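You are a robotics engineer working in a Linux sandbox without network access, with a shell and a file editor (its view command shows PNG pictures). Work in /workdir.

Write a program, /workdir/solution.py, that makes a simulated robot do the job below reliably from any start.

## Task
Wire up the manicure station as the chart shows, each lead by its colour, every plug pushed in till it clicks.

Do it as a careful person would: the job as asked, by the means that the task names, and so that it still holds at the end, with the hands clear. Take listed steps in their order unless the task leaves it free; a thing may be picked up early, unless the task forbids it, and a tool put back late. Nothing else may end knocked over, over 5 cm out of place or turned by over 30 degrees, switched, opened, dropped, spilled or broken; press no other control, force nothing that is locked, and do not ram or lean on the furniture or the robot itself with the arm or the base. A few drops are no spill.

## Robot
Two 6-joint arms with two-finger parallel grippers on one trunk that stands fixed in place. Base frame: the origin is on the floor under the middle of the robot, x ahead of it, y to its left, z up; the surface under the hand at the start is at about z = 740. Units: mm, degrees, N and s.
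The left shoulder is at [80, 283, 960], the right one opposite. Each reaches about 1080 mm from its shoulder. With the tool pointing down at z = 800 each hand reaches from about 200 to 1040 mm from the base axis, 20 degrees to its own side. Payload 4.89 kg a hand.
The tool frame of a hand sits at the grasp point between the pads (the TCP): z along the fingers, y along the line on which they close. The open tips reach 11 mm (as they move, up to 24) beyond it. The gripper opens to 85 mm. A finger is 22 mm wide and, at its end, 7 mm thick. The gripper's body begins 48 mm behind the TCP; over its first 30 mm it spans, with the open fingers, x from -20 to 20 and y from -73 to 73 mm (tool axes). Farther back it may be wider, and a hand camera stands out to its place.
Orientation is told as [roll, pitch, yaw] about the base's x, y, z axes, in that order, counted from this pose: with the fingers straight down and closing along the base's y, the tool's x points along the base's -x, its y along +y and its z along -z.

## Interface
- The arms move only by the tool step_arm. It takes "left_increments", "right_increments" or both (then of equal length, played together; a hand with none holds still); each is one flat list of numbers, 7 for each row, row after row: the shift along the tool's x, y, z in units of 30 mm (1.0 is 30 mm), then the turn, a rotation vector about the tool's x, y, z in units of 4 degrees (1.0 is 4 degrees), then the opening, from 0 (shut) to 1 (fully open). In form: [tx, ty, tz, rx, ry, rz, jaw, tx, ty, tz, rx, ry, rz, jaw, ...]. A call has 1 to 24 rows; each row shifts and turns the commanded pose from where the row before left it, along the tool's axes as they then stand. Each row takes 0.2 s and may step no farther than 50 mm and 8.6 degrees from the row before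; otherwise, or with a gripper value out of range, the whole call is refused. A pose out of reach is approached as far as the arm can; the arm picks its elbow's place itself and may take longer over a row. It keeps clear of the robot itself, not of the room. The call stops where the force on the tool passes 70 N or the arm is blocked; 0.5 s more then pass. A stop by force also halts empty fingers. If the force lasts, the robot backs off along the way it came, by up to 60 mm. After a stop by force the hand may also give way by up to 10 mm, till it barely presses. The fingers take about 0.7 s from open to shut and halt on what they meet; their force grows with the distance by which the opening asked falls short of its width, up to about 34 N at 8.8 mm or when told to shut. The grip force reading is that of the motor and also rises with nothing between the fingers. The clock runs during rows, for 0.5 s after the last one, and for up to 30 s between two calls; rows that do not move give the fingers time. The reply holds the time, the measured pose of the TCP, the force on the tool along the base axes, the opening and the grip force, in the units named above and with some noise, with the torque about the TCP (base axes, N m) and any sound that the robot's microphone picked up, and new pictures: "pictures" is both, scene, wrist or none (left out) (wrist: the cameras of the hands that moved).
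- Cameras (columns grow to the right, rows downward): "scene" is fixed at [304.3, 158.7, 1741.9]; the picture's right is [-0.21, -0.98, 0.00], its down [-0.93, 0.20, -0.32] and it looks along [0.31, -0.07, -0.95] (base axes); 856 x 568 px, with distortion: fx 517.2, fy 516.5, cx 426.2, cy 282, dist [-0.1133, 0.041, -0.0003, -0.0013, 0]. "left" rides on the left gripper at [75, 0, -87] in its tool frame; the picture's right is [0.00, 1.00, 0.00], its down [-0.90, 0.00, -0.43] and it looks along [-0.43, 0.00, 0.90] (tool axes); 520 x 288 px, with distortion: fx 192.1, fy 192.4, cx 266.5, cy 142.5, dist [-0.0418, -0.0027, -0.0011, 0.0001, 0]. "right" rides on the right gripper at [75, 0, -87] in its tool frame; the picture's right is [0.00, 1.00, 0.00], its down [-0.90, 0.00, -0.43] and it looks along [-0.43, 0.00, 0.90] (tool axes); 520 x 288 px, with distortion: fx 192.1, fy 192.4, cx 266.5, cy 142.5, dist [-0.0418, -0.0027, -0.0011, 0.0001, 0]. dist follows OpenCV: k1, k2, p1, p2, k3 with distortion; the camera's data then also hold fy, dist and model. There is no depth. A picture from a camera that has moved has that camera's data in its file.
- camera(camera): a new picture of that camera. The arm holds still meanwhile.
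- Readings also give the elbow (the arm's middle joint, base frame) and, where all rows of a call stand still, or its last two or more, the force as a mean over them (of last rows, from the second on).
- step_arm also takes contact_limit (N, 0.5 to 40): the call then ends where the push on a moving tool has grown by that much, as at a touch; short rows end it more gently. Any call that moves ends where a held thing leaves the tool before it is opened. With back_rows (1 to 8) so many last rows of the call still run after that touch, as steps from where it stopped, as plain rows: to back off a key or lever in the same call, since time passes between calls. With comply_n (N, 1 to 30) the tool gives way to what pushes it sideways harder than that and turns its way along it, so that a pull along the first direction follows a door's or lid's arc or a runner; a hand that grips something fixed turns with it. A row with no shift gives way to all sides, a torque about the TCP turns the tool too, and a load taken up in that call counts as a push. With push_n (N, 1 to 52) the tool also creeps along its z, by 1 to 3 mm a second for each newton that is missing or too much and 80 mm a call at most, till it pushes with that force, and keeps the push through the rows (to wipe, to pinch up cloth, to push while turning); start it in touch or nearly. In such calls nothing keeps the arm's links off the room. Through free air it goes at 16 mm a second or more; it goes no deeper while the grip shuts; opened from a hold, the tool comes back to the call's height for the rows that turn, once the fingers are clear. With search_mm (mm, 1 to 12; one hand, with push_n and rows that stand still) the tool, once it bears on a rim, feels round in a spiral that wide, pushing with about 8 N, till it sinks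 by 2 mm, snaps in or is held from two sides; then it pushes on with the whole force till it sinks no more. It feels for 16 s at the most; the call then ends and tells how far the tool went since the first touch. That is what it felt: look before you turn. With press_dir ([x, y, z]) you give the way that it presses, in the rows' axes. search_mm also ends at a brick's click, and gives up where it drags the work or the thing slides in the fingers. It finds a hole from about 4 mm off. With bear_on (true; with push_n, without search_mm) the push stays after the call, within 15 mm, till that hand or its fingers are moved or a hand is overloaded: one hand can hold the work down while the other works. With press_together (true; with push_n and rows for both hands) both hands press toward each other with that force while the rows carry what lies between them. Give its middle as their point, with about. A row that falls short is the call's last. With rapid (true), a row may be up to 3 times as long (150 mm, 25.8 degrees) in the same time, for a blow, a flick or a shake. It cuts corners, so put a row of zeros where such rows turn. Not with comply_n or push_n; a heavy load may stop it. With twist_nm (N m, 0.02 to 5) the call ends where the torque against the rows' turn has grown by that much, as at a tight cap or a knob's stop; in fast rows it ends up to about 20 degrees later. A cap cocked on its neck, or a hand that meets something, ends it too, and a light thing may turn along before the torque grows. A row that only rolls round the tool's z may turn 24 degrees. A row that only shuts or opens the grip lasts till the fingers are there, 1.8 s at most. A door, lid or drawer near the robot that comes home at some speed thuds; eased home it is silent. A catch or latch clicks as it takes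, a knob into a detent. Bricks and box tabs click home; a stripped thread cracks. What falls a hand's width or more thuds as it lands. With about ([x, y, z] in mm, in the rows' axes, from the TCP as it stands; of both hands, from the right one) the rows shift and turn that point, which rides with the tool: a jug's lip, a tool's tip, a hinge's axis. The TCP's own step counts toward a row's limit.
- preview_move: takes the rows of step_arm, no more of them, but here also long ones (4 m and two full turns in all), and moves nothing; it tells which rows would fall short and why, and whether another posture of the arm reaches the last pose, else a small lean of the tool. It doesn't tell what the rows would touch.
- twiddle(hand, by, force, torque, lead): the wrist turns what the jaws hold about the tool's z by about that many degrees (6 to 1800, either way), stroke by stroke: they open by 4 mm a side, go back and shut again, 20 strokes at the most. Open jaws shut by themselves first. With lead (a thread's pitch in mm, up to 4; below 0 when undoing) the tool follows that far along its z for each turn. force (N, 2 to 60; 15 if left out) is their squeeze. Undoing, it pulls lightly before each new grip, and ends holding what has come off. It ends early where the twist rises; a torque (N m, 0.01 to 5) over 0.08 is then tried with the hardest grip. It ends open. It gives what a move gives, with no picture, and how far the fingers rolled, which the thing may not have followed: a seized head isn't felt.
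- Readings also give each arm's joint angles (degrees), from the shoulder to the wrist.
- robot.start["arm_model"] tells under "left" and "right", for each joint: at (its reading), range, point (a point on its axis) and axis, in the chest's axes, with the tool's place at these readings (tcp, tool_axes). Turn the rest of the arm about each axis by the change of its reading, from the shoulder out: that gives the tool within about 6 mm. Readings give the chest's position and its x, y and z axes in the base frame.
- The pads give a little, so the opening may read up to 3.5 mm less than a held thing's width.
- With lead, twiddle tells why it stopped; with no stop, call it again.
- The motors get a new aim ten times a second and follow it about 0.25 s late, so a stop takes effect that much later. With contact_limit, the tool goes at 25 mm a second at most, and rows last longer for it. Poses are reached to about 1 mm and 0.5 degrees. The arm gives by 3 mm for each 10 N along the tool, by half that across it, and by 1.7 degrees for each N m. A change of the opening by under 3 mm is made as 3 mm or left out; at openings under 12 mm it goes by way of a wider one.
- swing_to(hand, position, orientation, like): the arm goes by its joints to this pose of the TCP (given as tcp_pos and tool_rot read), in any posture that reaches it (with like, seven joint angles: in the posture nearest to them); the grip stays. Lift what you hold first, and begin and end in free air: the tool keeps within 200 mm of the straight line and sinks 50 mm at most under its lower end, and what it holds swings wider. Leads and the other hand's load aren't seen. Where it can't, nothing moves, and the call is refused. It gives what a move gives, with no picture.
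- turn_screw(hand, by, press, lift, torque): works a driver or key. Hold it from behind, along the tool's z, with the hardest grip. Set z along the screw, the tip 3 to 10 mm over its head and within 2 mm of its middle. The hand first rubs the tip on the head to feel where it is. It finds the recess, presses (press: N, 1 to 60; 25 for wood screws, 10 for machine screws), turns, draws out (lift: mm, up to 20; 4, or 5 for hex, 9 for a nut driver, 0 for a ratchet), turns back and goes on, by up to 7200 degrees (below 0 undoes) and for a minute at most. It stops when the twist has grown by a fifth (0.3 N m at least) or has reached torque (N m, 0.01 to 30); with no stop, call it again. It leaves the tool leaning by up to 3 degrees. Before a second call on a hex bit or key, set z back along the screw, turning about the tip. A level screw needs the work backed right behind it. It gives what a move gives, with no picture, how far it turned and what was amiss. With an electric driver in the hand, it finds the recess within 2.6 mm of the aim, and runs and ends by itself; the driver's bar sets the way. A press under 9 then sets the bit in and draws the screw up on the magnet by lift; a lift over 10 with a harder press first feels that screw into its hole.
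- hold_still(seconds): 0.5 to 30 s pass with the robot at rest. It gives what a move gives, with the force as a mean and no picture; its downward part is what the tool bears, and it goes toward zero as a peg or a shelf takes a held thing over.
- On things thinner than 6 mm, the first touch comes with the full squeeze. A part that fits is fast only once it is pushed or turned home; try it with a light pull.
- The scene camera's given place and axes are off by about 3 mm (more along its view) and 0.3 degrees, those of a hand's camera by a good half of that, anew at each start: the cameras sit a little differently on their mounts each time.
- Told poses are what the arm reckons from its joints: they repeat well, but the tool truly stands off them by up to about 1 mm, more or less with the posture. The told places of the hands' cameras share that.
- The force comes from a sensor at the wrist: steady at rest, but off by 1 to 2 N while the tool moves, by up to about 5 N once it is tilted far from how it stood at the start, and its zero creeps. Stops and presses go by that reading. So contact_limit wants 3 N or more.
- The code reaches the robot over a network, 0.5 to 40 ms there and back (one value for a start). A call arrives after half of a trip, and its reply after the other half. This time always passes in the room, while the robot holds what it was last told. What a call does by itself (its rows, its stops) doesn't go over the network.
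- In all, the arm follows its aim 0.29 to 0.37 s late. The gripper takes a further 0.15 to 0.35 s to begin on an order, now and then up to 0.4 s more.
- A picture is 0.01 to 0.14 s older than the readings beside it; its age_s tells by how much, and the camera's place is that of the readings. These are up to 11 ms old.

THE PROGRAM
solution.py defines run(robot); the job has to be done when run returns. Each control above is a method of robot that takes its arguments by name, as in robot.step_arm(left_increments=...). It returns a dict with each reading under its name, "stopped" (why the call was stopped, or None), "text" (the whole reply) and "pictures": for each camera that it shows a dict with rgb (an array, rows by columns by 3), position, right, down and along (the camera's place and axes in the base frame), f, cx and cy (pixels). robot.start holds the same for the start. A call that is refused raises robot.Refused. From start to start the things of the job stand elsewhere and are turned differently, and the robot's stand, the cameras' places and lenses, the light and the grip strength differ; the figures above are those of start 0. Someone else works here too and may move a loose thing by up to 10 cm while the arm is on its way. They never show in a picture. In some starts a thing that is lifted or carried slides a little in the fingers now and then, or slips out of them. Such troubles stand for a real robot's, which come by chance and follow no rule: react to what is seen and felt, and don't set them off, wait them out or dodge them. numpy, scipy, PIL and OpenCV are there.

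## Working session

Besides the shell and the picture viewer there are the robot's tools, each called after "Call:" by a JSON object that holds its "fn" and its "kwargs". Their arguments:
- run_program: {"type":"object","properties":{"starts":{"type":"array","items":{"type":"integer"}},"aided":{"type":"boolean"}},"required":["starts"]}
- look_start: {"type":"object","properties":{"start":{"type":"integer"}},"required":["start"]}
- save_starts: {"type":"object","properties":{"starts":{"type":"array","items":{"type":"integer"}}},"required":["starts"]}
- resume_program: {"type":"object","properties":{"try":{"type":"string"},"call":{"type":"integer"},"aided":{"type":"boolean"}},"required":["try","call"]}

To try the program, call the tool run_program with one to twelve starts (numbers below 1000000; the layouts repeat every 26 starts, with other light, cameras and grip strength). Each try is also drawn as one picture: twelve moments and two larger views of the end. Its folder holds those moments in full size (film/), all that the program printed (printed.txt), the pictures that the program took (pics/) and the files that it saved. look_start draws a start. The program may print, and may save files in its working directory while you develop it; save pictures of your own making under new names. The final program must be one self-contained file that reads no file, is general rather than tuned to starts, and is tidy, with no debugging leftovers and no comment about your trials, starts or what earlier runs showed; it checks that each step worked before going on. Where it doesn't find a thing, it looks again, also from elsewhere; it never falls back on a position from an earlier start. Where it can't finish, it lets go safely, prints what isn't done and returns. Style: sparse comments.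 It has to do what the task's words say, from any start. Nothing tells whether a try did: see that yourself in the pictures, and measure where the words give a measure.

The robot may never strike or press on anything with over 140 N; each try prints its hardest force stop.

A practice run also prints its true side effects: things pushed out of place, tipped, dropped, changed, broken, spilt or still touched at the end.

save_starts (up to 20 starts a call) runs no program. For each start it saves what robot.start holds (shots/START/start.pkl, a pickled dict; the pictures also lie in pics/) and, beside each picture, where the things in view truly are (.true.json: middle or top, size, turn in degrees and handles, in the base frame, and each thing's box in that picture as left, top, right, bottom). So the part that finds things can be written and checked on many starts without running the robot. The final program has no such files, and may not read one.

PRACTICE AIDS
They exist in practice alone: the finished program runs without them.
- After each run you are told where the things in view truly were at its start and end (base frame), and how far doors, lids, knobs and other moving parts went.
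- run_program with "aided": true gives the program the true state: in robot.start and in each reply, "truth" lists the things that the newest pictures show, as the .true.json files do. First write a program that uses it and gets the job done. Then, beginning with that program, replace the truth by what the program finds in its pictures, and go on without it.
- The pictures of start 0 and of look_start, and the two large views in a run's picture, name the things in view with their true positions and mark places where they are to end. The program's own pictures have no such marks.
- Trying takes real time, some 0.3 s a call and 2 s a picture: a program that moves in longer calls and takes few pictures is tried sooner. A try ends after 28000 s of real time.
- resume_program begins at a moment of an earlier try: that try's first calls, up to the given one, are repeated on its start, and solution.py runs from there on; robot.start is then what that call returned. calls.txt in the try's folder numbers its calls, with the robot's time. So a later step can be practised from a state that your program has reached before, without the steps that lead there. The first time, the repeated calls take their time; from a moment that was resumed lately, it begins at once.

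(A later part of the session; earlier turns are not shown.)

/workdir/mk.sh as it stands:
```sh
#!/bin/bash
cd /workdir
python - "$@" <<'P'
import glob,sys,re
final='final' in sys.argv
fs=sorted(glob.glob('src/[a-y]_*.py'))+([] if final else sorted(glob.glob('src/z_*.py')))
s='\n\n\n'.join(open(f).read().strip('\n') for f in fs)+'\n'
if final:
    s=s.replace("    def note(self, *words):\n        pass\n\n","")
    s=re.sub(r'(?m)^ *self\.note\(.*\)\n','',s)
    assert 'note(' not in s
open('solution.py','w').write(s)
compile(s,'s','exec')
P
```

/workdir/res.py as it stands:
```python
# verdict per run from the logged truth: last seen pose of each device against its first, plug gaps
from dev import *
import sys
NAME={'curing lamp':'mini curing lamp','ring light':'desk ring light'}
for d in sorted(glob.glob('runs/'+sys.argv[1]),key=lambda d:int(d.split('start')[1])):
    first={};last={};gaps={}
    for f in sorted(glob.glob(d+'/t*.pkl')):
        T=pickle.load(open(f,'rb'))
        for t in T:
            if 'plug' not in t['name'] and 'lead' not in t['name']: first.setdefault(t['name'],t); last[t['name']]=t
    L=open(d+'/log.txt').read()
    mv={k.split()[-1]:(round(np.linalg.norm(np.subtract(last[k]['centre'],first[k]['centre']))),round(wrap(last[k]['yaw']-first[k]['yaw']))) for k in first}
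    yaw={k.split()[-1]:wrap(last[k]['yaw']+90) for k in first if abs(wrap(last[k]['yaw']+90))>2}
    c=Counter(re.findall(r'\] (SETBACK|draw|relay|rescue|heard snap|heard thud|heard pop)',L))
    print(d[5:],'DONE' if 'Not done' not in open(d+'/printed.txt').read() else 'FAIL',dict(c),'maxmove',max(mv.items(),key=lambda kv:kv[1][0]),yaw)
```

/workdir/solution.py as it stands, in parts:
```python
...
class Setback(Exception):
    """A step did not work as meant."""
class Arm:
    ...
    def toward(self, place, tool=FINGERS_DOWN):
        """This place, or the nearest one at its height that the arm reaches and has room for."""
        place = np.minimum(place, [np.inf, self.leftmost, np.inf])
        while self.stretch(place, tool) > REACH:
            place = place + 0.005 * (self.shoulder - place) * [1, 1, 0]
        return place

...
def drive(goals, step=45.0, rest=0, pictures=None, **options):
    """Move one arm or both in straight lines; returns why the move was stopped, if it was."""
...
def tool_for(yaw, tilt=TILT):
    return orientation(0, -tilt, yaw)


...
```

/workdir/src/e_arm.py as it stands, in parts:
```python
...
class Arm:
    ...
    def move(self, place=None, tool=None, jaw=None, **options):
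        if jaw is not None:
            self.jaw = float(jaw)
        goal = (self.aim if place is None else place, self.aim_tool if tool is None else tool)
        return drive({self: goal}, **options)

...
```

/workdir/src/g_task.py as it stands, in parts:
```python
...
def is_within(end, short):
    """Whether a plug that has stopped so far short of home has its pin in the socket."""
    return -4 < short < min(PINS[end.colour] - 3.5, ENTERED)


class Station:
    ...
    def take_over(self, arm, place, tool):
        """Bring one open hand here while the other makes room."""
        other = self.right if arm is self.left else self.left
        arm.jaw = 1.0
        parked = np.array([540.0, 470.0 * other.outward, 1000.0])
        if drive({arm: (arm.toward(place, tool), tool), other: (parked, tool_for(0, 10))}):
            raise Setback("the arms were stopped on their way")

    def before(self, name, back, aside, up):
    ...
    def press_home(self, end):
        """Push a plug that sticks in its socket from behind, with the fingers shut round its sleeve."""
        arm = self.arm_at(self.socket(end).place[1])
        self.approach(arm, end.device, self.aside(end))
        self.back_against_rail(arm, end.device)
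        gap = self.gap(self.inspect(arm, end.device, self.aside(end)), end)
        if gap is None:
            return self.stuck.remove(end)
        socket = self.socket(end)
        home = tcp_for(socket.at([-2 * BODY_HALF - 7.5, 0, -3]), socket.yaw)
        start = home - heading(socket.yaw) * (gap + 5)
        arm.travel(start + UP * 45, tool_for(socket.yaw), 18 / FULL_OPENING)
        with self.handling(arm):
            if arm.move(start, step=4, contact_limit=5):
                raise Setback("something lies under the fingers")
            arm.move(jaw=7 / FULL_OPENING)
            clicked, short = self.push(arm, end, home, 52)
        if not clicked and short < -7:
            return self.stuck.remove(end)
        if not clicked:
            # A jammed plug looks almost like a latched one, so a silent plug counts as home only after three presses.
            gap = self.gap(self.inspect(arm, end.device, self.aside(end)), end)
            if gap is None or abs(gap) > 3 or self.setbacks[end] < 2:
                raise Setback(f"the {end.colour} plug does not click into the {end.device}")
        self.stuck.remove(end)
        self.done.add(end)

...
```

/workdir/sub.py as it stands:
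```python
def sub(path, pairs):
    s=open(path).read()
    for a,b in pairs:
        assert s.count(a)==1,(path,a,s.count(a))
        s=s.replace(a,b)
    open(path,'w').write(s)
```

```bash
cd /workdir; python3 res.py '045*'; grep -B14 -A14 "70 N\|force on the tool passed\|passed" runs/045_start50/log.txt | cut -c1-170 | head -50; echo ======; grep -B8 -A12 SETBACK runs/045_start42/log.txt | cut -c1-170
```

```text
045_start34 DONE {'relay': 3, 'heard snap': 10} maxmove ('shaker', (23, 0)) {}
045_start41 DONE {'relay': 3, 'heard snap': 10} maxmove ('pedal', (16, -6)) {}
045_start42 DONE {'relay': 4, 'heard snap': 10, 'SETBACK': 1, 'draw': 1} maxmove ('pedal', (24, 0)) {}
045_start45 DONE {'relay': 5, 'heard snap': 10} maxmove ('shaker', (25, -3)) {}
045_start47 DONE {'relay': 3, 'heard snap': 10} maxmove ('hub', (25, 3)) {}
045_start50 DONE {'relay': 4, 'heard snap': 10} maxmove ('shaker', (22, -6)) {}
[3 t5] device curing lamp <893.5,389.1 4.0 s0.61>
[3 t5] device ring light <898.2,242.3 -0.4 s0.71>
[3 t5] device power hub <898.6,89.1 0.0 s0.74>
[3 t5] device polish shaker <878.0,-65.9 5.9 s0.65>
[3 t5] device drill unit <886.5,-196.9 -7.5 s0.72>
[3 t5] device foot pedal <897.9,-321.1 0.7 s0.78>
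[3 t5] rail 897.6594099090223
[5 t16] inspect curing lamp <894.4,390.6 4.2 s0.90>
[10 t23] pushed curing lamp [899.7 368.1 765.7] [-24.2   5.6   4.1]
[13 t26] inspect curing lamp <897.5,394.8 2.9 s0.92>
[19 t33] pushed curing lamp [901.2 371.6 765.6] [-27.8   8.2   5.2]
[22 t36] inspect curing lamp <899.8,398.8 0.7 s0.93>
[25 t43] inspect polish shaker <877.4,-65.6 6.1 s0.93>
[30 t51] stopped stopped in row 1 (right hand): the force on the tool passed its limit at 70 N (the readings are from after the
[30 t51] pushed polish shaker [901.5 -52.7 765.5] [-2.1 -0.8  0.2]
[33 t55] inspect polish shaker <898.9,-55.7 0.2 s0.94>
[36 t59] inspect drill unit <886.1,-197.1 -7.6 s0.93>
[41 t67] pushed drill unit [ 901.5 -213.8  763.9] [-27.9 -11.8   2.7]
[44 t70] inspect drill unit <898.8,-211.1 -0.3 s0.94>
[46 t73] lane purple 28 132 569
[46 t73] lane yellow 210 352 411
[46 t73] lane red -96 10 513
[46 t73] lane blue -412 -272 387
[46 t73] lane green -254 -129 353
[48 t77] loose yellow [<748.6,306.4 -22.7 s0.83>, <778.8,380.1 -22.3 s0.79>]
[51 t80] relay yellow [602.6 416.6 764.6] 57
[56 t88] down 15 [ 0.2 -0.   0.3] [ 0.1 -0.2  0.3]
[57 t90] shut 3.2
======
[334 t512] close purple <755.0,346.6 2.5 s0.96>
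[338 t518] down 30 [ 0.2 -0.2  0.3] [ 0.1  0.  -1.2]
[339 t519] shut 12.8
[343 t527] held 0.9 0.98
[343 t527] AIM [ 0.  -0.1 -2.5]
[346 t530] HALF
[348 t532] push [-8.5  0.1  0.8] [-10.8   1.6   3.5] 
[349 t534] push [-6.8  0.2  1.2] [-17.8   1.7   3.8] 
[358 t543] SETBACK the left arm does not reach its aim
[359 t546] lane purple 54 358 509
[359 t546] lane yellow -5 138 52
[359 t546] lane red 20 160 43
[359 t546] lane blue -454 -330 193
[359 t546] lane green -242 7 46
[361 t549] loose purple [<737.3,334.2 71.9 s0.82>, <816.7,50.8 -23.2 s0.61>]
[363 t552] loose purple [<737.0,334.7 72.6 s0.82>, <818.6,51.0 -24.7 s0.82>]
[365 t556] relay purple [649.8 144.3 764.6] 90
[370 t565] down 15 [-0.  -0.4  0.4] [ 0.2  0.4 -0.6]
[371 t566] shut 2.9
[385 t592] lane purple 342 446 614
[385 t592] lane yellow -5 144 56
```

```bash
cd /workdir; sed -i 's/min(PINS\[end.colour\] - 3.5, ENTERED)/min(PINS[end.colour] - 2, ENTERED)/' src/g_task.py; grep -l "limit at 70\|passed its limit" runs/*/log.txt; sed -n 25,32p runs/045_start50/calls.txt; cat > src/z_exp.py <<'EOF'
def _run(robot):
    arm = Arm(robot, "right"); arm.jaw = 0.0
    print(arm.tcp, arm.force, robot.start["right_wrist_torque"], robot.start["stopped"])
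    for _ in range(3):
        s = arm.move(arm.aim + [3, 0, 0])
        print(arm.tcp, arm.force, s)
        if s: break
EOF
./mk.sh
```

```text
runs/011_start0/log.txt
runs/011_start1/log.txt
runs/011_start7/log.txt
runs/018_start27/log.txt
runs/018_start53/log.txt
runs/045_start50/log.txt
25 43.0 s step_arm
26 45.1 s step_arm
27 46.5 s step_arm
28 49.0 s step_arm
29 49.8 s step_arm
30 51.1 s step_arm
31 52.0 s step_arm
32 53.0 s step_arm
```

Call:
{"fn": "resume_program", "kwargs": {"try": "045_start50", "call": 29, "aided": true}}

```text
start 50: the program ran to its end; ended at 52 s after 3 calls; force stops 0; side effects: ms shaker is still touched; picture: runs/046_start50/film.png
truly, at the start (base frame, mm): purple lead middle [650.0, 167.0, 743.0]; purple plug middle [757.0, 216.0, 746.0], turned -85.0 degrees; purple plug middle [764.0, 136.0, 746.0], turned -85.0 degrees; yellow lead middle [662.0, 385.0, 743.0]; yellow plug middle [780.0, 379.0, 746.0], turned -112.0 degrees; yellow plug middle [750.0, 305.0, 746.0], turned -112.0 degrees; green lead middle [717.0, -87.0, 743.0]; green plug middle [835.0, -82.0, 746.0], turned -107.0 degrees; green plug middle [811.0, -158.0, 746.0], turned -107.0 degrees; red lead middle [683.0, 44.0, 743.0]; red plug middle [791.0, 93.0, 746.0], turned -86.0 degrees; red plug middle [797.0, 13.0, 746.0], turned -86.0 degrees; blue lead middle [595.0, -272.0, 741.0]; blue plug middle [688.0, -184.0, 746.0], turned -65.0 degrees; blue plug middle [722.0, -257.0, 746.0], turned -65.0 degrees; drill unit middle [942.0, -205.0, 770.0], turned -98.0 degrees
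truly, at the end (base frame, mm): purple lead middle [650.0, 167.0, 743.0]; purple plug middle [757.0, 216.0, 746.0], turned -85.0 degrees; purple plug middle [764.0, 136.0, 746.0], turned -85.0 degrees; yellow lead middle [662.0, 385.0, 743.0]; yellow plug middle [780.0, 379.0, 746.0], turned -112.0 degrees; yellow plug middle [750.0, 305.0, 746.0], turned -112.0 degrees; green lead middle [717.0, -87.0, 743.0]; green plug middle [835.0, -82.0, 746.0], turned -107.0 degrees; green plug middle [811.0, -158.0, 746.0], turned -107.0 degrees; red lead middle [683.0, 44.0, 743.0]; red plug middle [791.0, 93.0, 746.0], turned -86.0 degrees; red plug middle [797.0, 13.0, 746.0], turned -86.0 degrees; blue lead middle [595.0, -272.0, 741.0]; blue plug middle [688.0, -184.0, 746.0], turned -65.0 degrees; blue plug middle [722.0, -257.0, 746.0], turned -65.0 degrees; polish shaker middle [956.0, -56.0, 781.0], turned -90.0 degrees
[884.4 -52.9 785.8] [-18.9   0.2   1.9] [0.07, 0.21, 0.03] None
[884.6 -52.8 785.9] [-29.5  -2.3   3.4] None
[884.9 -52.7 786. ] [-35.1  -3.5   4.3] None
[885.  -52.4 786.1] [-45.1  -5.    5.9] None
leant 0 rocks 0 setbacks 0 draws 0 calls 3 sim 52.4 real 44
```

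```bash
cd /workdir; rm -f src/z_exp.py; python3 - <<'EOF'
from sub import sub
sub('src/g_task.py',[
("""        if drive({arm: (arm.toward(place, tool), tool), other: (parked, tool_for(0, 10))}):
            raise Setback("the arms were stopped on their way")
""","""        if stopped := drive({arm: (arm.toward(place, tool), tool), other: (parked, tool_for(0, 10))}):
            raise Setback(f"the arms were stopped on their way: {stopped}")
"""),
("""                raise Setback(f"the {end.colour} plug does not click into the {end.device}")
""","""                raise Setback(f"the {end.colour} plug does not click into the {end.device}")
            print(f"Unsure: the {end.colour} plug looks home in the {end.device}, but gave no click when pressed")
"""),
])
EOF
./mk.sh final; python3 -c "import solution"; awk 'length>120' solution.py; grep -n "note(\|truth\|pickle\|open(" solution.py; python3 -m pyflakes solution.py 2>/dev/null; cp solution.py final_v5.py; rm -rf src_v5; cp -r src src_v5; grep -n "def push" -A36 solution.py
```

```text
1324:    def push(self, arm, end, home, most):
1325-        """Push a plug in, rocking it if it wedges; tells if it clicked, and how far short of home it came."""
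1326-        axes = frame(self.socket(end).yaw)
1327-        axis = axes[0]
1328-        arm.move(rest=2)
1329-        zero, arm.heard = arm.force, ""
1330-
1331-        def bear_on(step, limit):
1332-            for _ in range(24):
1333-                stopped = arm.move(arm.aim + step, step=2.5)
1334-                load = arm.force - zero
1335-                push, short = -load @ axis, (home - arm.tcp) @ axis
1336-                if "snap" in arm.heard or stopped or push > (limit if short < ENTERED else 6) or short < -7:
1337-                    break
1338-                step = axis * np.clip((home - arm.aim) @ axis, 2.5, 9 if push < 10 else 4) + 0.15 * (load + push * axis)
1339-            return short
1340-
1341-        def ease_to(push):
1342-            arm.move(arm.aim - axis * max((zero - arm.force) @ axis - push, 0) / STIFFNESS)
1343-
1344-        short = bear_on(axis * 9, min(most, 28))
1345-        for aside, up in ROCKING:
1346-            if "snap" in arm.heard or not is_within(end, short):
1347-                break
1348-            ease_to(14)
1349-            arm.move(home + [(arm.aim - home) @ axis, aside, up] @ axes, step=2)
1350-            short = bear_on(axis * 3, most)
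1351-        ease_to(2)
1352-        return "snap" in arm.heard, short
1353-
1354-    def plug_in(self, arm, end, plug, grip):
1355-        socket, pin = self.socket(end), PINS[end.colour]
1356-        axis = heading(socket.yaw)
1357-        with self.handling(arm):
1358-            raised = self.take(arm, grip)
1359-            self.carry(arm, end, plug)
1360-            before = tcp_for(socket.at([-BODY_HALF - pin - 22, 0, raised]), socket.yaw)
```

Call:
{"fn": "run_program", "kwargs": {"starts": [179,180,181,182,184,185,186,187,188,190,191,192]}}

```text
start 179: the program ran to its end; ended at 624 s after 398 calls; force stops 0; side effects: none; picture: runs/047_start179/film.png
truly, at the start (base frame, mm): purple lead middle [576.0, 35.0, 744.0]; purple plug middle [687.0, 72.0, 746.0], turned -90.0 degrees; purple plug middle [688.0, -7.0, 746.0], turned -94.0 degrees; yellow lead middle [601.0, 267.0, 743.0]; yellow plug middle [709.0, 315.0, 746.0], turned -86.0 degrees; yellow plug middle [715.0, 235.0, 746.0], turned -86.0 degrees; green lead middle [598.0, -200.0, 743.0]; green plug middle [703.0, -145.0, 746.0], turned -82.0 degrees; green plug middle [714.0, -224.0, 746.0], turned -82.0 degrees; red lead middle [609.0, 7.0, 743.0]; red plug middle [723.0, 28.0, 746.0], turned -99.0 degrees; red plug middle [713.0, -52.0, 746.0], turned -97.0 degrees; blue lead middle [596.0, -400.0, 743.0]; blue plug middle [680.0, -304.0, 746.0], turned -60.0 degrees; blue plug middle [721.0, -373.0, 746.0], turned -60.0 degrees; desk ring light middle [855.0, 195.0, 861.0], turned -90.0 degrees
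truly, at the end (base frame, mm): purple lead middle [683.0, 187.0, 754.0]; purple plug middle [787.0, 288.0, 770.0], turned -91.0 degrees; purple plug middle [787.0, 94.0, 770.0], turned -90.0 degrees; yellow lead middle [678.0, 119.0, 753.0]; yellow plug middle [787.0, 195.0, 770.0], turned -89.0 degrees; yellow plug middle [786.0, 54.0, 770.0], turned -90.0 degrees; green lead middle [678.0, -52.0, 753.0]; green plug middle [787.0, 14.0, 770.0], turned -90.0 degrees; green plug middle [786.0, -115.0, 770.0], turned -90.0 degrees; red lead middle [681.0, -122.0, 754.0]; red plug middle [786.0, -26.0, 770.0], turned -90.0 degrees; red plug middle [786.0, -206.0, 770.0], turned -90.0 degrees; blue lead middle [677.0, -323.0, 754.0]; blue plug middle [796.0, -262.0, 770.0], turned -90.0 degrees; blue plug middle [797.0, -387.0, 770.0], turned -90.0 degrees; mini curing lamp middle [856.0, 334.0, 778.0], turned -90.0 degrees

start 180: the program ran to its end; ended at 631 s after 403 calls; force stops 0; side effects: none; picture: runs/047_start180/film.png
truly, at the start (base frame, mm): purple lead middle [650.0, 167.0, 743.0]; purple plug middle [757.0, 216.0, 746.0], turned -85.0 degrees; purple plug middle [764.0, 137.0, 746.0], turned -85.0 degrees; yellow lead middle [662.0, 385.0, 743.0]; yellow plug middle [780.0, 380.0, 746.0], turned -112.0 degrees; yellow plug middle [750.0, 306.0, 746.0], turned -112.0 degrees; green lead middle [717.0, -86.0, 743.0]; green plug middle [835.0, -81.0, 746.0], turned -107.0 degrees; green plug middle [811.0, -158.0, 746.0], turned -107.0 degrees; red lead middle [683.0, 45.0, 743.0]; red plug middle [791.0, 93.0, 746.0], turned -86.0 degrees; red plug middle [797.0, 13.0, 746.0], turned -86.0 degrees; blue lead middle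 [595.0, -272.0, 741.0]; blue plug middle [688.0, -184.0, 746.0], turned -65.0 degrees; blue plug middle [722.0, -256.0, 746.0], turned -65.0 degrees
truly, at the end (base frame, mm): purple lead middle [783.0, 245.0, 754.0]; purple plug middle [886.0, 350.0, 770.0], turned -89.0 degrees; purple plug middle [886.0, 150.0, 770.0], turned -91.0 degrees; yellow lead middle [778.0, 173.0, 753.0]; yellow plug middle [887.0, 245.0, 770.0], turned -90.0 degrees; yellow plug middle [887.0, 110.0, 770.0], turned -90.0 degrees; green lead middle [778.0, 5.0, 753.0]; green plug middle [886.0, 69.0, 770.0], turned -90.0 degrees; green plug middle [886.0, -55.0, 770.0], turned -90.0 degrees; red lead middle [785.0, -81.0, 755.0]; red plug middle [885.0, 30.0, 770.0], turned -90.0 degrees; red plug middle [887.0, -184.0, 770.0], turned -90.0 degrees; blue lead middle [776.0, -289.0, 754.0]; blue plug middle [897.0, -240.0, 770.0], turned -90.0 degrees; blue plug middle [896.0, -322.0, 770.0], turned -90.0 degrees

start 181: the program ran to its end; ended at 666 s after 427 calls; force stops 0; side effects: none; picture: runs/047_start181/film.png
truly, at the start (base frame, mm): purple lead middle [480.0, 157.0, 743.0]; purple plug middle [596.0, 196.0, 746.0], turned -92.0 degrees; purple plug middle [587.0, 117.0, 747.0], turned -88.0 degrees; yellow lead middle [585.0, 338.0, 743.0]; yellow plug middle [697.0, 376.0, 746.0], turned -91.0 degrees; yellow plug middle [695.0, 296.0, 746.0], turned -91.0 degrees; green lead middle [462.0, 52.0, 744.0]; green plug middle [572.0, 85.0, 746.0], turned -98.0 degrees; green plug middle [572.0, 4.0, 747.0], turned -89.0 degrees; red lead middle [566.0, -16.0, 743.0]; red plug middle [652.0, 65.0, 746.0], turned -67.0 degrees; red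 plug middle [684.0, -9.0, 746.0], turned -67.0 degrees; blue lead middle [516.0, -171.0, 743.0]; blue plug middle [631.0, -113.0, 746.0], turned -81.0 degrees; blue plug middle [643.0, -192.0, 746.0], turned -81.0 degrees; mini curing lamp middle [805.0, 435.0, 778.0], turned -90.0 degrees
truly, at the end (base frame, mm): purple lead middle [632.0, 289.0, 754.0]; purple plug middle [735.0, 389.0, 770.0], turned -90.0 degrees; purple plug middle [736.0, 198.0, 770.0], turned -90.0 degrees; yellow lead middle [628.0, 222.0, 753.0]; yellow plug middle [737.0, 295.0, 770.0], turned -90.0 degrees; yellow plug middle [736.0, 158.0, 770.0], turned -90.0 degrees; green lead middle [628.0, 50.0, 753.0]; green plug middle [737.0, 118.0, 770.0], turned -90.0 degrees; green plug middle [736.0, -17.0, 770.0], turned -89.0 degrees; red lead middle [632.0, -24.0, 754.0]; red plug middle [735.0, 78.0, 770.0], turned -90.0 degrees; red plug middle [736.0, -118.0, 770.0], turned -91.0 degrees; blue lead middle [626.0, -225.0, 754.0]; blue plug middle [746.0, -174.0, 770.0], turned -90.0 degrees; blue plug middle [746.0, -282.0, 770.0], turned -90.0 degrees; desk ring light middle [806.0, 295.0, 861.0], turned -90.0 degrees

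start 182: the program ran to its end; ended at 861 s after 527 calls; force stops 0; side effects: none; picture: runs/047_start182/film.png
truly, at the start (base frame, mm): purple lead middle [502.0, 138.0, 743.0]; purple plug middle [593.0, 213.0, 746.0], turned -70.0 degrees; purple plug middle [620.0, 138.0, 746.0], turned -70.0 degrees; yellow lead middle [465.0, 298.0, 742.0]; yellow plug middle [565.0, 361.0, 746.0], turned -78.0 degrees; yellow plug middle [582.0, 283.0, 746.0], turned -78.0 degrees; green lead middle [466.0, 9.0, 742.0]; green plug middle [579.0, 38.0, 747.0], turned -96.0 degrees; green plug middle [575.0, -42.0, 746.0], turned -96.0 degrees; red lead middle [561.0, 15.0, 743.0]; red plug middle [676.0, 44.0, 746.0], turned -96.0 degrees; red plug middle [668.0, -35.0, 746.0], turned -95.0 degrees; blue lead middle [525.0, -191.0, 743.0]; blue plug middle [651.0, -171.0, 746.0], turned -99.0 degrees; blue plug middle [639.0, -250.0, 746.0], turned -99.0 degrees; mini curing lamp middle [805.0, 385.0, 778.0], turned -90.0 degrees
truly, at the end (base frame, mm): purple lead middle [633.0, 238.0, 754.0]; purple plug middle [737.0, 338.0, 770.0], turned -90.0 degrees; purple plug middle [737.0, 148.0, 770.0], turned -90.0 degrees; yellow lead middle [628.0, 171.0, 753.0]; yellow plug middle [736.0, 245.0, 770.0], turned -90.0 degrees; yellow plug middle [736.0, 108.0, 770.0], turned -90.0 degrees; green lead middle [649.0, -7.0, 756.0]; green plug middle [737.0, -65.0, 770.0], turned -90.0 degrees; green plug middle [736.0, 67.0, 770.0], turned -89.0 degrees; red lead middle [633.0, -72.0, 757.0]; red plug middle [737.0, -169.0, 770.0], turned 89.0 degrees; red plug middle [736.0, 28.0, 770.0], turned 90.0 degrees; blue lead middle [627.0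, -282.0, 754.0]; blue plug middle [747.0, -225.0, 770.0], turned -90.0 degrees; blue plug middle [746.0, -337.0, 770.0], turned -90.0 degrees; desk ring light middle [806.0, 245.0, 861.0], turned -90.0 degrees
Setback: something lies under the fingers

start 184: the program ran to its end; ended at 631 s after 393 calls; force stops 0; side effects: none; picture: runs/047_start184/film.png
truly, at the start (base frame, mm): purple lead middle [556.0, 238.0, 743.0]; purple plug middle [661.0, 292.0, 746.0], turned -83.0 degrees; purple plug middle [671.0, 212.0, 746.0], turned -83.0 degrees; yellow lead middle [498.0, 438.0, 743.0]; yellow plug middle [615.0, 453.0, 746.0], turned -103.0 degrees; yellow plug middle [597.0, 375.0, 746.0], turned -103.0 degrees; green lead middle [557.0, -70.0, 743.0]; green plug middle [673.0, -47.0, 746.0], turned -99.0 degrees; green plug middle [661.0, -126.0, 746.0], turned -99.0 degrees; red lead middle [573.0, 98.0, 743.0]; red plug middle [671.0, 163.0, 746.0], turned -76.0 degrees; red plug middle [691.0, 86.0, 746.0], turned -76.0 degrees; blue lead middle [565.0, -256.0, 743.0]; blue plug middle [665.0, -176.0, 746.0], turned -70.0 degrees; blue plug middle [693.0, -251.0, 746.0], turned -70.0 degrees; polish shaker middle [782.0, -17.0, 781.0], turned -96.0 degrees
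truly, at the end (base frame, mm): purple lead middle [632.0, 289.0, 754.0]; purple plug middle [736.0, 388.0, 770.0], turned -91.0 degrees; purple plug middle [735.0, 199.0, 770.0], turned -90.0 degrees; yellow lead middle [628.0, 223.0, 753.0]; yellow plug middle [736.0, 295.0, 770.0], turned -90.0 degrees; yellow plug middle [736.0, 159.0, 770.0], turned -91.0 degrees; green lead middle [628.0, 49.0, 753.0]; green plug middle [736.0, 118.0, 770.0], turned -89.0 degrees; green plug middle [737.0, -20.0, 770.0], turned -90.0 degrees; red lead middle [633.0, -24.0, 754.0]; red plug middle [736.0, 79.0, 770.0], turned -90.0 degrees; red plug middle [736.0, -117.0, 770.0], turned -91.0 degrees; blue lead middle [625.0, -225.0, 754.0]; blue plug middle [745.0, -173.0, 770.0], turned -90.0 degrees; blue plug middle [746.0, -274.0, 770.0], turned -90.0 degrees; desk ring light middle [806.0, 295.0, 861.0], turned -90.0 degrees

start 185: the program ran to its end; ended at 641 s after 415 calls; force stops 0; side effects: none; picture: runs/047_start185/film.png
truly, at the start (base frame, mm): purple lead middle [657.0, 226.0, 743.0]; purple plug middle [774.0, 210.0, 746.0], turned -117.0 degrees; purple plug middle [737.0, 140.0, 746.0], turned -118.0 degrees; yellow lead middle [632.0, 337.0, 742.0]; yellow plug middle [742.0, 380.0, 746.0], turned -88.0 degrees; yellow plug middle [745.0, 300.0, 746.0], turned -89.0 degrees; green lead middle [676.0, -100.0, 743.0]; green plug middle [772.0, -31.0, 746.0], turned -74.0 degrees; green plug middle [794.0, -107.0, 746.0], turned -74.0 degrees; red lead middle [676.0, 34.0, 743.0]; red plug middle [778.0, 94.0, 746.0], turned -79.0 degrees; red plug middle [792.0, 16.0, 746.0], turned -79.0 degrees; blue lead middle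 [578.0, -203.0, 738.0]; blue plug middle [703.0, -178.0, 746.0], turned -97.0 degrees; blue plug middle [694.0, -257.0, 746.0], turned -97.0 degrees; mini curing lamp middle [933.0, 389.0, 778.0], turned -90.0 degrees
truly, at the end (base frame, mm): purple lead middle [783.0, 242.0, 755.0]; purple plug middle [886.0, 345.0, 771.0], turned -90.0 degrees; purple plug middle [886.0, 147.0, 770.0], turned -91.0 degrees; yellow lead middle [778.0, 169.0, 753.0]; yellow plug middle [885.0, 245.0, 770.0], turned -90.0 degrees; yellow plug middle [886.0, 107.0, 770.0], turned -90.0 degrees; green lead middle [778.0, 2.0, 754.0]; green plug middle [886.0, 67.0, 770.0], turned -90.0 degrees; green plug middle [887.0, -59.0, 770.0], turned -90.0 degrees; red lead middle [781.0, -73.0, 754.0]; red plug middle [885.0, 27.0, 770.0], turned -90.0 degrees; red plug middle [885.0, -163.0, 770.0], turned -91.0 degrees; blue lead middle [776.0, -265.0, 754.0]; blue plug middle [896.0, -220.0, 770.0], turned -90.0 degrees; blue plug middle [896.0, -315.0, 770.0], turned -90.0 degrees
Setback: the foot pedal is not where it was

start 186: the program ran to its end; ended at 529 s after 351 calls; force stops 0; side effects: none; picture: runs/047_start186/film.png
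truly, at the start (base frame, mm): purple lead middle [505.0, 143.0, 744.0]; purple plug middle [617.0, 187.0, 746.0], turned -89.0 degrees; purple plug middle [615.0, 98.0, 747.0], turned -90.0 degrees; yellow lead middle [552.0, 312.0, 743.0]; yellow plug middle [667.0, 343.0, 746.0], turned -95.0 degrees; yellow plug middle [660.0, 263.0, 746.0], turned -95.0 degrees; green lead middle [581.0, -117.0, 743.0]; green plug middle [696.0, -145.0, 746.0], turned -124.0 degrees; green plug middle [652.0, -212.0, 746.0], turned -124.0 degrees; red lead middle [584.0, 67.0, 743.0]; red plug middle [672.0, 148.0, 746.0], turned -70.0 degrees; red plug middle [701.0, 73.0, 746.0], turned -69.0 degrees; blue lead middle [546.0, -305.0, 743.0]; blue plug middle [669.0, -269.0, 746.0], turned -92.0 degrees; blue plug middle [667.0, -349.0, 746.0], turned -92.0 degrees; mini curing lamp middle [789.0, 338.0, 778.0], turned -90.0 degrees
truly, at the end (base frame, mm): purple lead middle [633.0, 192.0, 755.0]; purple plug middle [736.0, 294.0, 770.0], turned -89.0 degrees; purple plug middle [737.0, 100.0, 770.0], turned -91.0 degrees; yellow lead middle [627.0, 121.0, 753.0]; yellow plug middle [736.0, 195.0, 770.0], turned -90.0 degrees; yellow plug middle [736.0, 60.0, 770.0], turned -90.0 degrees; green lead middle [628.0, -45.0, 753.0]; green plug middle [736.0, 20.0, 770.0], turned -89.0 degrees; green plug middle [736.0, -109.0, 770.0], turned -90.0 degrees; red lead middle [633.0, -124.0, 754.0]; red plug middle [736.0, -20.0, 770.0], turned -90.0 degrees; red plug middle [736.0, -218.0, 769.0], turned -91.0 degrees; blue lead middle [626.0, -325.0, 754.0]; blue plug middle [745.0, -274.0, 770.0], turned -90.0 degrees; blue plug middle [747.0, -372.0, 770.0], turned -90.0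 degrees; mini curing lamp middle [805.0, 341.0, 778.0], turned -90.0 degrees

start 187: the program ran to its end; ended at 543 s after 359 calls; force stops 0; side effects: none; picture: runs/047_start187/film.png
truly, at the start (base frame, mm): purple lead middle [597.0, 189.0, 743.0]; purple plug middle [716.0, 202.0, 746.0], turned -103.0 degrees; purple plug middle [695.0, 125.0, 747.0], turned -103.0 degrees; yellow lead middle [614.0, 315.0, 743.0]; yellow plug middle [721.0, 363.0, 746.0], turned -86.0 degrees; yellow plug middle [727.0, 283.0, 746.0], turned -86.0 degrees; green lead middle [626.0, -44.0, 743.0]; green plug middle [743.0, -54.0, 746.0], turned -115.0 degrees; green plug middle [710.0, -127.0, 746.0], turned -115.0 degrees; red lead middle [695.0, 98.0, 743.0]; red plug middle [806.0, 139.0, 746.0], turned -89.0 degrees; red plug middle [807.0, 59.0, 746.0], turned -89.0 degrees; blue lead middle [635.0, -207.0, 743.0]; blue plug middle [761.0, -227.0, 746.0], turned -117.0 degrees; blue plug middle [725.0, -298.0, 746.0], turned -117.0 degrees; desk ring light middle [905.0, 245.0, 861.0], turned -90.0 degrees
truly, at the end (base frame, mm): purple lead middle [732.0, 246.0, 754.0]; purple plug middle [836.0, 348.0, 770.0], turned -90.0 degrees; purple plug middle [836.0, 151.0, 770.0], turned -90.0 degrees; yellow lead middle [727.0, 175.0, 753.0]; yellow plug middle [837.0, 245.0, 770.0], turned -91.0 degrees; yellow plug middle [835.0, 111.0, 770.0], turned -90.0 degrees; green lead middle [728.0, 2.0, 753.0]; green plug middle [837.0, 71.0, 770.0], turned -90.0 degrees; green plug middle [836.0, -67.0, 770.0], turned -90.0 degrees; red lead middle [733.0, -70.0, 754.0]; red plug middle [836.0, 31.0, 770.0], turned -90.0 degrees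; red plug middle [837.0, -161.0, 770.0], turned -91.0 degrees; blue lead middle [726.0, -275.0, 754.0]; blue plug middle [847.0, -218.0, 770.0], turned -90.0 degrees; blue plug middle [846.0, -330.0, 770.0], turned -90.0 degrees; desk ring light middle [906.0, 245.0, 861.0], turned -90.0 degrees

start 188: the program ran to its end; ended at 551 s after 367 calls; force stops 1, the hardest at 70 N; side effects: none; picture: runs/047_start188/film.png
truly, at the start (base frame, mm): purple lead middle [542.0, 238.0, 744.0]; purple plug middle [656.0, 269.0, 746.0], turned -95.0 degrees; purple plug middle [649.0, 189.0, 746.0], turned -95.0 degrees; yellow lead middle [535.0, 328.0, 743.0]; yellow plug middle [619.0, 413.0, 746.0], turned -65.0 degrees; yellow plug middle [652.0, 340.0, 746.0], turned -64.0 degrees; green lead middle [585.0, -85.0, 743.0]; green plug middle [702.0, -69.0, 746.0], turned -102.0 degrees; green plug middle [686.0, -147.0, 746.0], turned -102.0 degrees; red lead middle [553.0, 72.0, 743.0]; red plug middle [672.0, 76.0, 746.0], turned -108.0 degrees; red plug middle [647.0, 0.0, 746.0], turned -108.0 degrees; blue lead middle [528.0, -296.0, 743.0]; blue plug middle [643.0, -241.0, 746.0], turned -83.0 degrees; blue plug middle [653.0, -321.0, 746.0], turned -83.0 degrees; drill unit middle [795.0, -195.0, 770.0], turned -94.0 degrees
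truly, at the end (base frame, mm): purple lead middle [632.0, 238.0, 755.0]; purple plug middle [736.0, 338.0, 771.0], turned -90.0 degrees; purple plug middle [736.0, 145.0, 770.0], turned -91.0 degrees; yellow lead middle [627.0, 170.0, 753.0]; yellow plug middle [736.0, 244.0, 770.0], turned -90.0 degrees; yellow plug middle [735.0, 105.0, 770.0], turned -90.0 degrees; green lead middle [627.0, -6.0, 753.0]; green plug middle [735.0, 65.0, 770.0], turned -89.0 degrees; green plug middle [736.0, -73.0, 770.0], turned -90.0 degrees; red lead middle [632.0, -77.0, 754.0]; red plug middle [736.0, 25.0, 770.0], turned -90.0 degrees; red plug middle [735.0, -170.0, 770.0], turned -90.0 degrees; blue lead middle [626.0, -272.0, 755.0]; blue plug middle [746.0, -226.0, 770.0], turned -90.0 degrees; blue plug middle [747.0, -321.0, 770.0], turned -90.0 degrees; desk ring light middle [806.0, 245.0, 861.0], turned -90.0 degrees

start 190: the program ran to its end; ended at 558 s after 365 calls; force stops 0; side effects: none; picture: runs/047_start190/film.png
truly, at the start (base frame, mm): purple lead middle [684.0, 126.0, 743.0]; purple plug middle [801.0, 143.0, 746.0], turned -103.0 degrees; purple plug middle [785.0, 64.0, 746.0], turned -102.0 degrees; yellow lead middle [574.0, 182.0, 743.0]; yellow plug middle [652.0, 269.0, 746.0], turned -62.0 degrees; yellow plug middle [695.0, 193.0, 747.0], turned -67.0 degrees; green lead middle [653.0, -186.0, 743.0]; green plug middle [755.0, -126.0, 746.0], turned -79.0 degrees; green plug middle [770.0, -204.0, 746.0], turned -79.0 degrees; red lead middle [624.0, -6.0, 743.0]; red plug middle [739.0, 24.0, 746.0], turned -95.0 degrees; red plug middle [732.0, -56.0, 746.0], turned -95.0 degrees; blue lead middle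 [594.0, -343.0, 743.0]; blue plug middle [721.0, -324.0, 746.0], turned -100.0 degrees; blue plug middle [707.0, -403.0, 746.0], turned -100.0 degrees; desk ring light middle [905.0, 145.0, 861.0], turned -90.0 degrees
truly, at the end (base frame, mm): purple lead middle [733.0, 137.0, 754.0]; purple plug middle [836.0, 237.0, 770.0], turned -91.0 degrees; purple plug middle [836.0, 46.0, 770.0], turned -90.0 degrees; yellow lead middle [729.0, 66.0, 753.0]; yellow plug middle [836.0, 145.0, 770.0], turned -90.0 degrees; yellow plug middle [836.0, 6.0, 770.0], turned -90.0 degrees; green lead middle [728.0, -102.0, 754.0]; green plug middle [836.0, -34.0, 770.0], turned -90.0 degrees; green plug middle [836.0, -168.0, 770.0], turned -90.0 degrees; red lead middle [732.0, -172.0, 753.0]; red plug middle [836.0, -74.0, 769.0], turned -90.0 degrees; red plug middle [836.0, -259.0, 769.0], turned -91.0 degrees; blue lead middle [726.0, -374.0, 754.0]; blue plug middle [847.0, -315.0, 770.0], turned -90.0 degrees; blue plug middle [846.0, -429.0, 770.0], turned -90.0 degrees; mini curing lamp middle [906.0, 285.0, 778.0], turned -90.0 degrees

start 191: the program ran to its end; ended at 574 s after 377 calls; force stops 0; side effects: none; picture: runs/047_start191/film.png
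truly, at the start (base frame, mm): purple lead middle [547.0, 117.0, 743.0]; purple plug middle [651.0, 172.0, 746.0], turned -82.0 degrees; purple plug middle [663.0, 93.0, 746.0], turned -82.0 degrees; yellow lead middle [520.0, 258.0, 743.0]; yellow plug middle [633.0, 294.0, 746.0], turned -92.0 degrees; yellow plug middle [630.0, 214.0, 746.0], turned -92.0 degrees; green lead middle [532.0, -151.0, 744.0]; green plug middle [645.0, -148.0, 746.0], turned -108.0 degrees; green plug middle [630.0, -222.0, 746.0], turned -111.0 degrees; red lead middle [515.0, -53.0, 744.0]; red plug middle [622.0, 12.0, 746.0], turned -75.0 degrees; red plug middle [623.0, -66.0, 746.0], turned -73.0 degrees; blue lead middle [467.0, -324.0, 742.0]; blue plug middle [595.0, -314.0, 746.0], turned -103.0 degrees; blue plug middle [576.0, -392.0, 746.0], turned -103.0 degrees; desk ring light middle [805.0, 145.0, 861.0], turned -90.0 degrees
truly, at the end (base frame, mm): purple lead middle [633.0, 137.0, 755.0]; purple plug middle [736.0, 239.0, 770.0], turned -90.0 degrees; purple plug middle [736.0, 43.0, 770.0], turned -90.0 degrees; yellow lead middle [628.0, 69.0, 753.0]; yellow plug middle [736.0, 145.0, 770.0], turned -90.0 degrees; yellow plug middle [736.0, 3.0, 770.0], turned -90.0 degrees; green lead middle [627.0, -102.0, 753.0]; green plug middle [737.0, -37.0, 770.0], turned -90.0 degrees; green plug middle [735.0, -165.0, 770.0], turned -90.0 degrees; red lead middle [632.0, -177.0, 754.0]; red plug middle [736.0, -77.0, 770.0], turned -90.0 degrees; red plug middle [736.0, -266.0, 769.0], turned -90.0 degrees; blue lead middle [626.0, -369.0, 755.0]; blue plug middle [746.0, -322.0, 770.0], turned -90.0 degrees; blue plug middle [747.0, -410.0, 770.0], turned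 -90.0 degrees; mini curing lamp middle [806.0, 285.0, 778.0], turned -90.0 degrees

start 192: the program ran to its end; ended at 655 s after 408 calls; force stops 0; side effects: none; picture: runs/047_start192/film.png
truly, at the start (base frame, mm): purple lead middle [691.0, 140.0, 743.0]; purple plug middle [780.0, 218.0, 746.0], turned -68.0 degrees; purple plug middle [809.0, 144.0, 746.0], turned -68.0 degrees; yellow lead middle [688.0, 394.0, 743.0]; yellow plug middle [804.0, 374.0, 746.0], turned -120.0 degrees; yellow plug middle [765.0, 304.0, 746.0], turned -120.0 degrees; green lead middle [617.0, -88.0, 742.0]; green plug middle [716.0, -23.0, 746.0], turned -77.0 degrees; green plug middle [735.0, -101.0, 746.0], turned -77.0 degrees; red lead middle [666.0, 22.0, 743.0]; red plug middle [770.0, 80.0, 746.0], turned -81.0 degrees; red plug middle [783.0, 1.0, 746.0], turned -81.0 degrees; blue lead middle [647.0, -211.0, 743.0]; blue plug middle [769.0, -172.0, 746.0], turned -91.0 degrees; blue plug middle [768.0, -252.0, 746.0], turned -91.0 degrees; foot pedal middle [931.0, -365.0, 768.0], turned -91.0 degrees
truly, at the end (base frame, mm): purple lead middle [782.0, 186.0, 754.0]; purple plug middle [886.0, 288.0, 770.0], turned -90.0 degrees; purple plug middle [886.0, 94.0, 770.0], turned -90.0 degrees; yellow lead middle [778.0, 120.0, 753.0]; yellow plug middle [887.0, 195.0, 770.0], turned -90.0 degrees; yellow plug middle [885.0, 54.0, 770.0], turned -90.0 degrees; green lead middle [777.0, -49.0, 754.0]; green plug middle [886.0, 14.0, 770.0], turned -90.0 degrees; green plug middle [886.0, -111.0, 770.0], turned -90.0 degrees; red lead middle [782.0, -128.0, 754.0]; red plug middle [886.0, -26.0, 770.0], turned -90.0 degrees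; red plug middle [885.0, -220.0, 770.0], turned -91.0 degrees; blue lead middle [776.0, -319.0, 754.0]; blue plug middle [896.0, -276.0, 770.0], turned -90.0 degrees; blue plug middle [897.0, -365.0, 770.0], turned -90.0 degrees
```

```bash
cd /workdir; for r in 047_start188 045_start50; do awk 'NR<=70{printf "%s:%.1f ", $1, $2-p; p=$2}' runs/$r/calls.txt; echo; ls runs/$r/pics/*.png | xargs -n1 basename | head -24 | tr '\n' ' '; echo; done; awk 'NR>70{printf "%s:%.1f ", $1, $2-p} {p=$2}' runs/047_start188/calls.txt; grep -n "def back_against_rail" -A30 solution.py
```

```text
1:1.8 2:2.5 3:1.7 4:9.0 5:1.2 6:1.9 7:1.4 8:2.0 9:0.7 10:0.8 11:0.8 12:0.8 13:0.8 14:1.0 15:1.2 16:1.3 17:0.8 18:3.6 19:1.2 20:2.3 21:0.8 22:1.4 23:1.6 24:0.8 25:0.8 26:0.7 27:1.0 28:1.2 29:1.4 30:1.6 31:2.3 32:1.0 33:1.0 34:1.1 35:1.0 36:2.9 37:1.6 38:0.7 39:1.8 40:1.2 41:2.0 42:2.6 43:4.2 44:1.5 45:1.8 46:2.2 47:2.0 48:1.8 49:1.2 50:0.9 51:1.4 52:3.2 53:3.1 54:1.0 55:1.4 56:1.0 57:2.7 58:1.5 59:0.8 60:1.8 61:1.2 62:2.0 63:2.7 64:2.9 65:1.6 66:1.8 67:2.2 68:2.0 69:1.7 70:1.2 
000_left.png 000_right.png 000_scene.png 001_left.png 001_right.png 002_left.png 002_right.png 003_left.png 003_right.png 007_left.png 018_left.png 024_right.png 034_right.png 037_left.png 037_right.png 040_left.png 041_left.png 043_left.png 065_left.png 065_right.png 068_left.png 070_left.png 091_left.png 091_right.png 
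1:1.9 2:1.7 3:1.7 4:9.9 5:1.2 6:1.9 7:1.4 8:1.5 9:0.9 10:0.8 11:0.9 12:1.0 13:1.3 14:1.2 15:1.4 16:1.3 17:0.9 18:0.8 19:0.9 20:0.8 21:1.1 22:1.3 23:1.3 24:3.7 25:2.2 26:2.1 27:1.4 28:2.5 29:0.8 30:1.3 31:0.9 32:1.0 33:2.4 34:1.3 35:1.3 36:1.4 37:2.1 38:1.5 39:2.0 40:0.9 41:0.9 42:0.8 43:1.1 44:1.2 45:1.5 46:1.8 47:2.6 48:1.1 49:1.2 50:1.1 51:1.0 52:2.6 53:1.7 54:0.8 55:0.9 56:1.8 57:1.5 58:2.1 59:2.6 60:2.7 61:1.6 62:1.9 63:2.3 64:2.0 65:1.9 66:1.2 67:1.1 68:1.5 69:4.1 70:3.5 
000_left.png 000_right.png 000_scene.png 001_left.png 001_right.png 002_left.png 002_right.png 003_left.png 003_right.png 007_left.png 016_left.png 027_left.png 031_right.png 041_right.png 045_right.png 054_right.png 057_left.png 057_right.png 059_left.png 062_left.png 063_left.png 086_left.png 086_right.png 089_left.png 
71:1.0 72:1.4 73:4.0 74:3.1 75:1.8 76:2.0 77:1.0 78:2.5 79:1.5 80:0.8 81:1.8 82:1.4 83:2.1 84:2.6 85:3.0 86:1.6 87:0.8 88:1.7 89:2.2 90:2.0 91:1.8 92:1.2 93:1.0 94:1.3 95:3.2 96:1.7 97:1.0 98:1.0 99:1.7 100:1.2 101:1.6 102:1.7 103:0.8 104:0.8 105:0.8 106:1.8 107:1.4 108:1.4 109:0.7 110:1.2 111:2.2 112:0.9 113:1.1 114:1.4 115:1.4 116:1.4 117:1.0 118:1.0 119:0.7 120:1.2 121:1.0 122:1.2 123:2.0 124:0.9 125:1.4 126:1.2 127:1.5 128:1.9 129:0.8 130:1.8 131:1.2 132:1.4 133:0.7 134:1.0 135:2.0 136:0.9 137:0.8 138:1.1 139:1.4 140:1.4 141:1.4 142:1.0 143:0.9 144:1.0 145:1.0 146:1.0 147:0.8 148:1.6 149:1.0 150:1.2 151:1.9 152:1.7 153:1.0 154:1.9 155:1.2 156:1.7 157:1.7 158:0.7 159:1.8 160:1.4 161:1.4 162:0.8 163:2.0 164:2.1 165:0.9 166:0.8 167:0.8 168:1.2 169:1.3 170:1.2 171:1.0 172:0.8 173:1.6 174:1.0 175:1.2 176:1.5 177:1.0 178:1.0 179:2.1 180:2.0 181:1.1 182:1.4 183:1.2 184:0.8 185:1.3 186:1.6 187:1.0 188:1.5 189:1.9 190:2.4 191:0.8 192:0.8 193:1.8 194:1.1 195:1.4 196:0.8 197:1.6 198:2.0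 199:0.8 200:1.2 201:1.4 202:1.2 203:1.0 204:0.8 205:1.4 206:0.9 207:1.2 208:1.6 209:3.2 210:1.8 211:3.2 212:2.0 213:2.5 214:1.7 215:0.8 216:1.8 217:1.2 218:1.3 219:0.8 220:3.8 221:2.2 222:0.8 223:1.2 224:1.4 225:1.2 226:1.0 227:0.8 228:1.6 229:0.9 230:1.2 231:3.2 232:1.8 233:1.6 234:1.2 235:2.7 236:1.3 237:0.8 238:0.8 239:0.7 240:1.8 241:1.4 242:1.4 243:1.0 244:2.6 245:2.2 246:2.1 247:0.9 248:0.8 249:1.2 250:1.3 251:1.2 252:0.8 253:1.2 254:1.0 255:1.2 256:2.5 257:2.5 258:1.0 259:2.0 260:1.1 261:2.2 262:1.7 263:0.9 264:0.8 265:0.8 266:0.8 267:1.8 268:1.2 269:1.3 270:0.8 271:2.6 272:2.2 273:0.8 274:0.8 275:1.2 276:1.4 277:1.2 278:0.8 279:1.1 280:1.0 281:1.2 282:1.8 283:1.0 284:1.4 285:1.2 286:2.5 287:1.6 288:0.8 289:0.8 290:1.8 291:1.3 292:1.4 293:1.2 294:2.2 295:2.2 296:2.2 297:0.8 298:1.2 299:1.4 300:1.2 301:0.7 302:1.7 303:0.9 304:1.2 305:3.2 306:2.3 307:1.0 308:3.3 309:1.1 310:3.4 311:1.8 312:0.7 313:0.8 314:1.8 315:1.4 316:1.4 317:0.8 318:3.7 319:0.8 320:2.2 321:0.9 322:1.2 323:1.3 324:1.2 325:1.0 326:0.8 327:1.4 328:1.0 329:1.1 330:2.0 331:1.0 332:1.4 333:1.2 334:2.5 335:1.4 336:0.8 337:1.7 338:1.4 339:1.4 340:1.0 341:2.4 342:2.8 343:2.2 344:0.8 345:0.8 346:0.8 347:1.2 348:1.4 349:1.2 350:0.7 351:1.2 352:1.0 353:2.0 354:1.6 355:1.1 356:1.0 357:1.4 358:1.2 359:1.5 360:1.2 361:3.9 362:2.0 363:2.4 364:1.2 365:2.2 366:2.0 367:2.0 1032:    def back_against_rail(self, arm, name):
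1033-        """Push a device home with the shut fingers, so that it cannot give way to a plug."""
1034-        middle = -32 if name == LAMP else 0
1035-        height = 47 if self.filled(name) else 25
1036-        tool = tool_for(0)
1037-        nose = tool @ [-PAD_HALF, 0, SHUT_REACH]
1038-        for attempt in range(3):
1039-            if self.is_backed(name):
1040-                return
1041-            pose = self.devices[name]
1042-            aside = middle or np.sign(pose.yaw) * KINDS[name].width / 4 * (attempt > 0)
1043-            start = pose.at([0, aside, height]) - nose
1044-            settled = Pose(np.array([self.rail, pose.at([100, 0, 0])[1], TABLE]), 0.0)
1045-            arm.travel(start + [-15, 0, 60], tool, jaw=0)
1046-            arm.travel(start + [-6, 0, 0], rest=2)
1047-            zero = arm.force
1048-            arm.move(settled.at([3, aside, height]) - nose, step=4, contact_limit=35)
1049-            while (zero - arm.force)[0] < 24 and arm.aim[0] + nose[0] < self.rail + 20:
1050-                if arm.move(arm.aim + [3, 0, 0]):
1051-                    break
1052-            settled.place[0] = arm.tcp[0] + nose[0]
1053-            arm.move(arm.aim + [-22, 0, 3])
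1054-            arm.move(arm.aim + UP * 50)
1055-            self.devices[name] = settled
1056-            self.inspect(arm, name, middle)
1057-            face, square = self.devices[name].place[0], abs(self.devices[name].yaw) < SQUARE
1058-            if face > self.rail + 3 or (attempt and square and face > self.rail - 8):
1059-                self.rail = face
1060-
1061-    def carry_lamp(self, goal):
1062-        """Take the lamp by its roof, with the wrist turned over and the hand level, and lift it across the rail."""xargs: basename: terminated by signal 13
xargs: basename: terminated by signal 13
```

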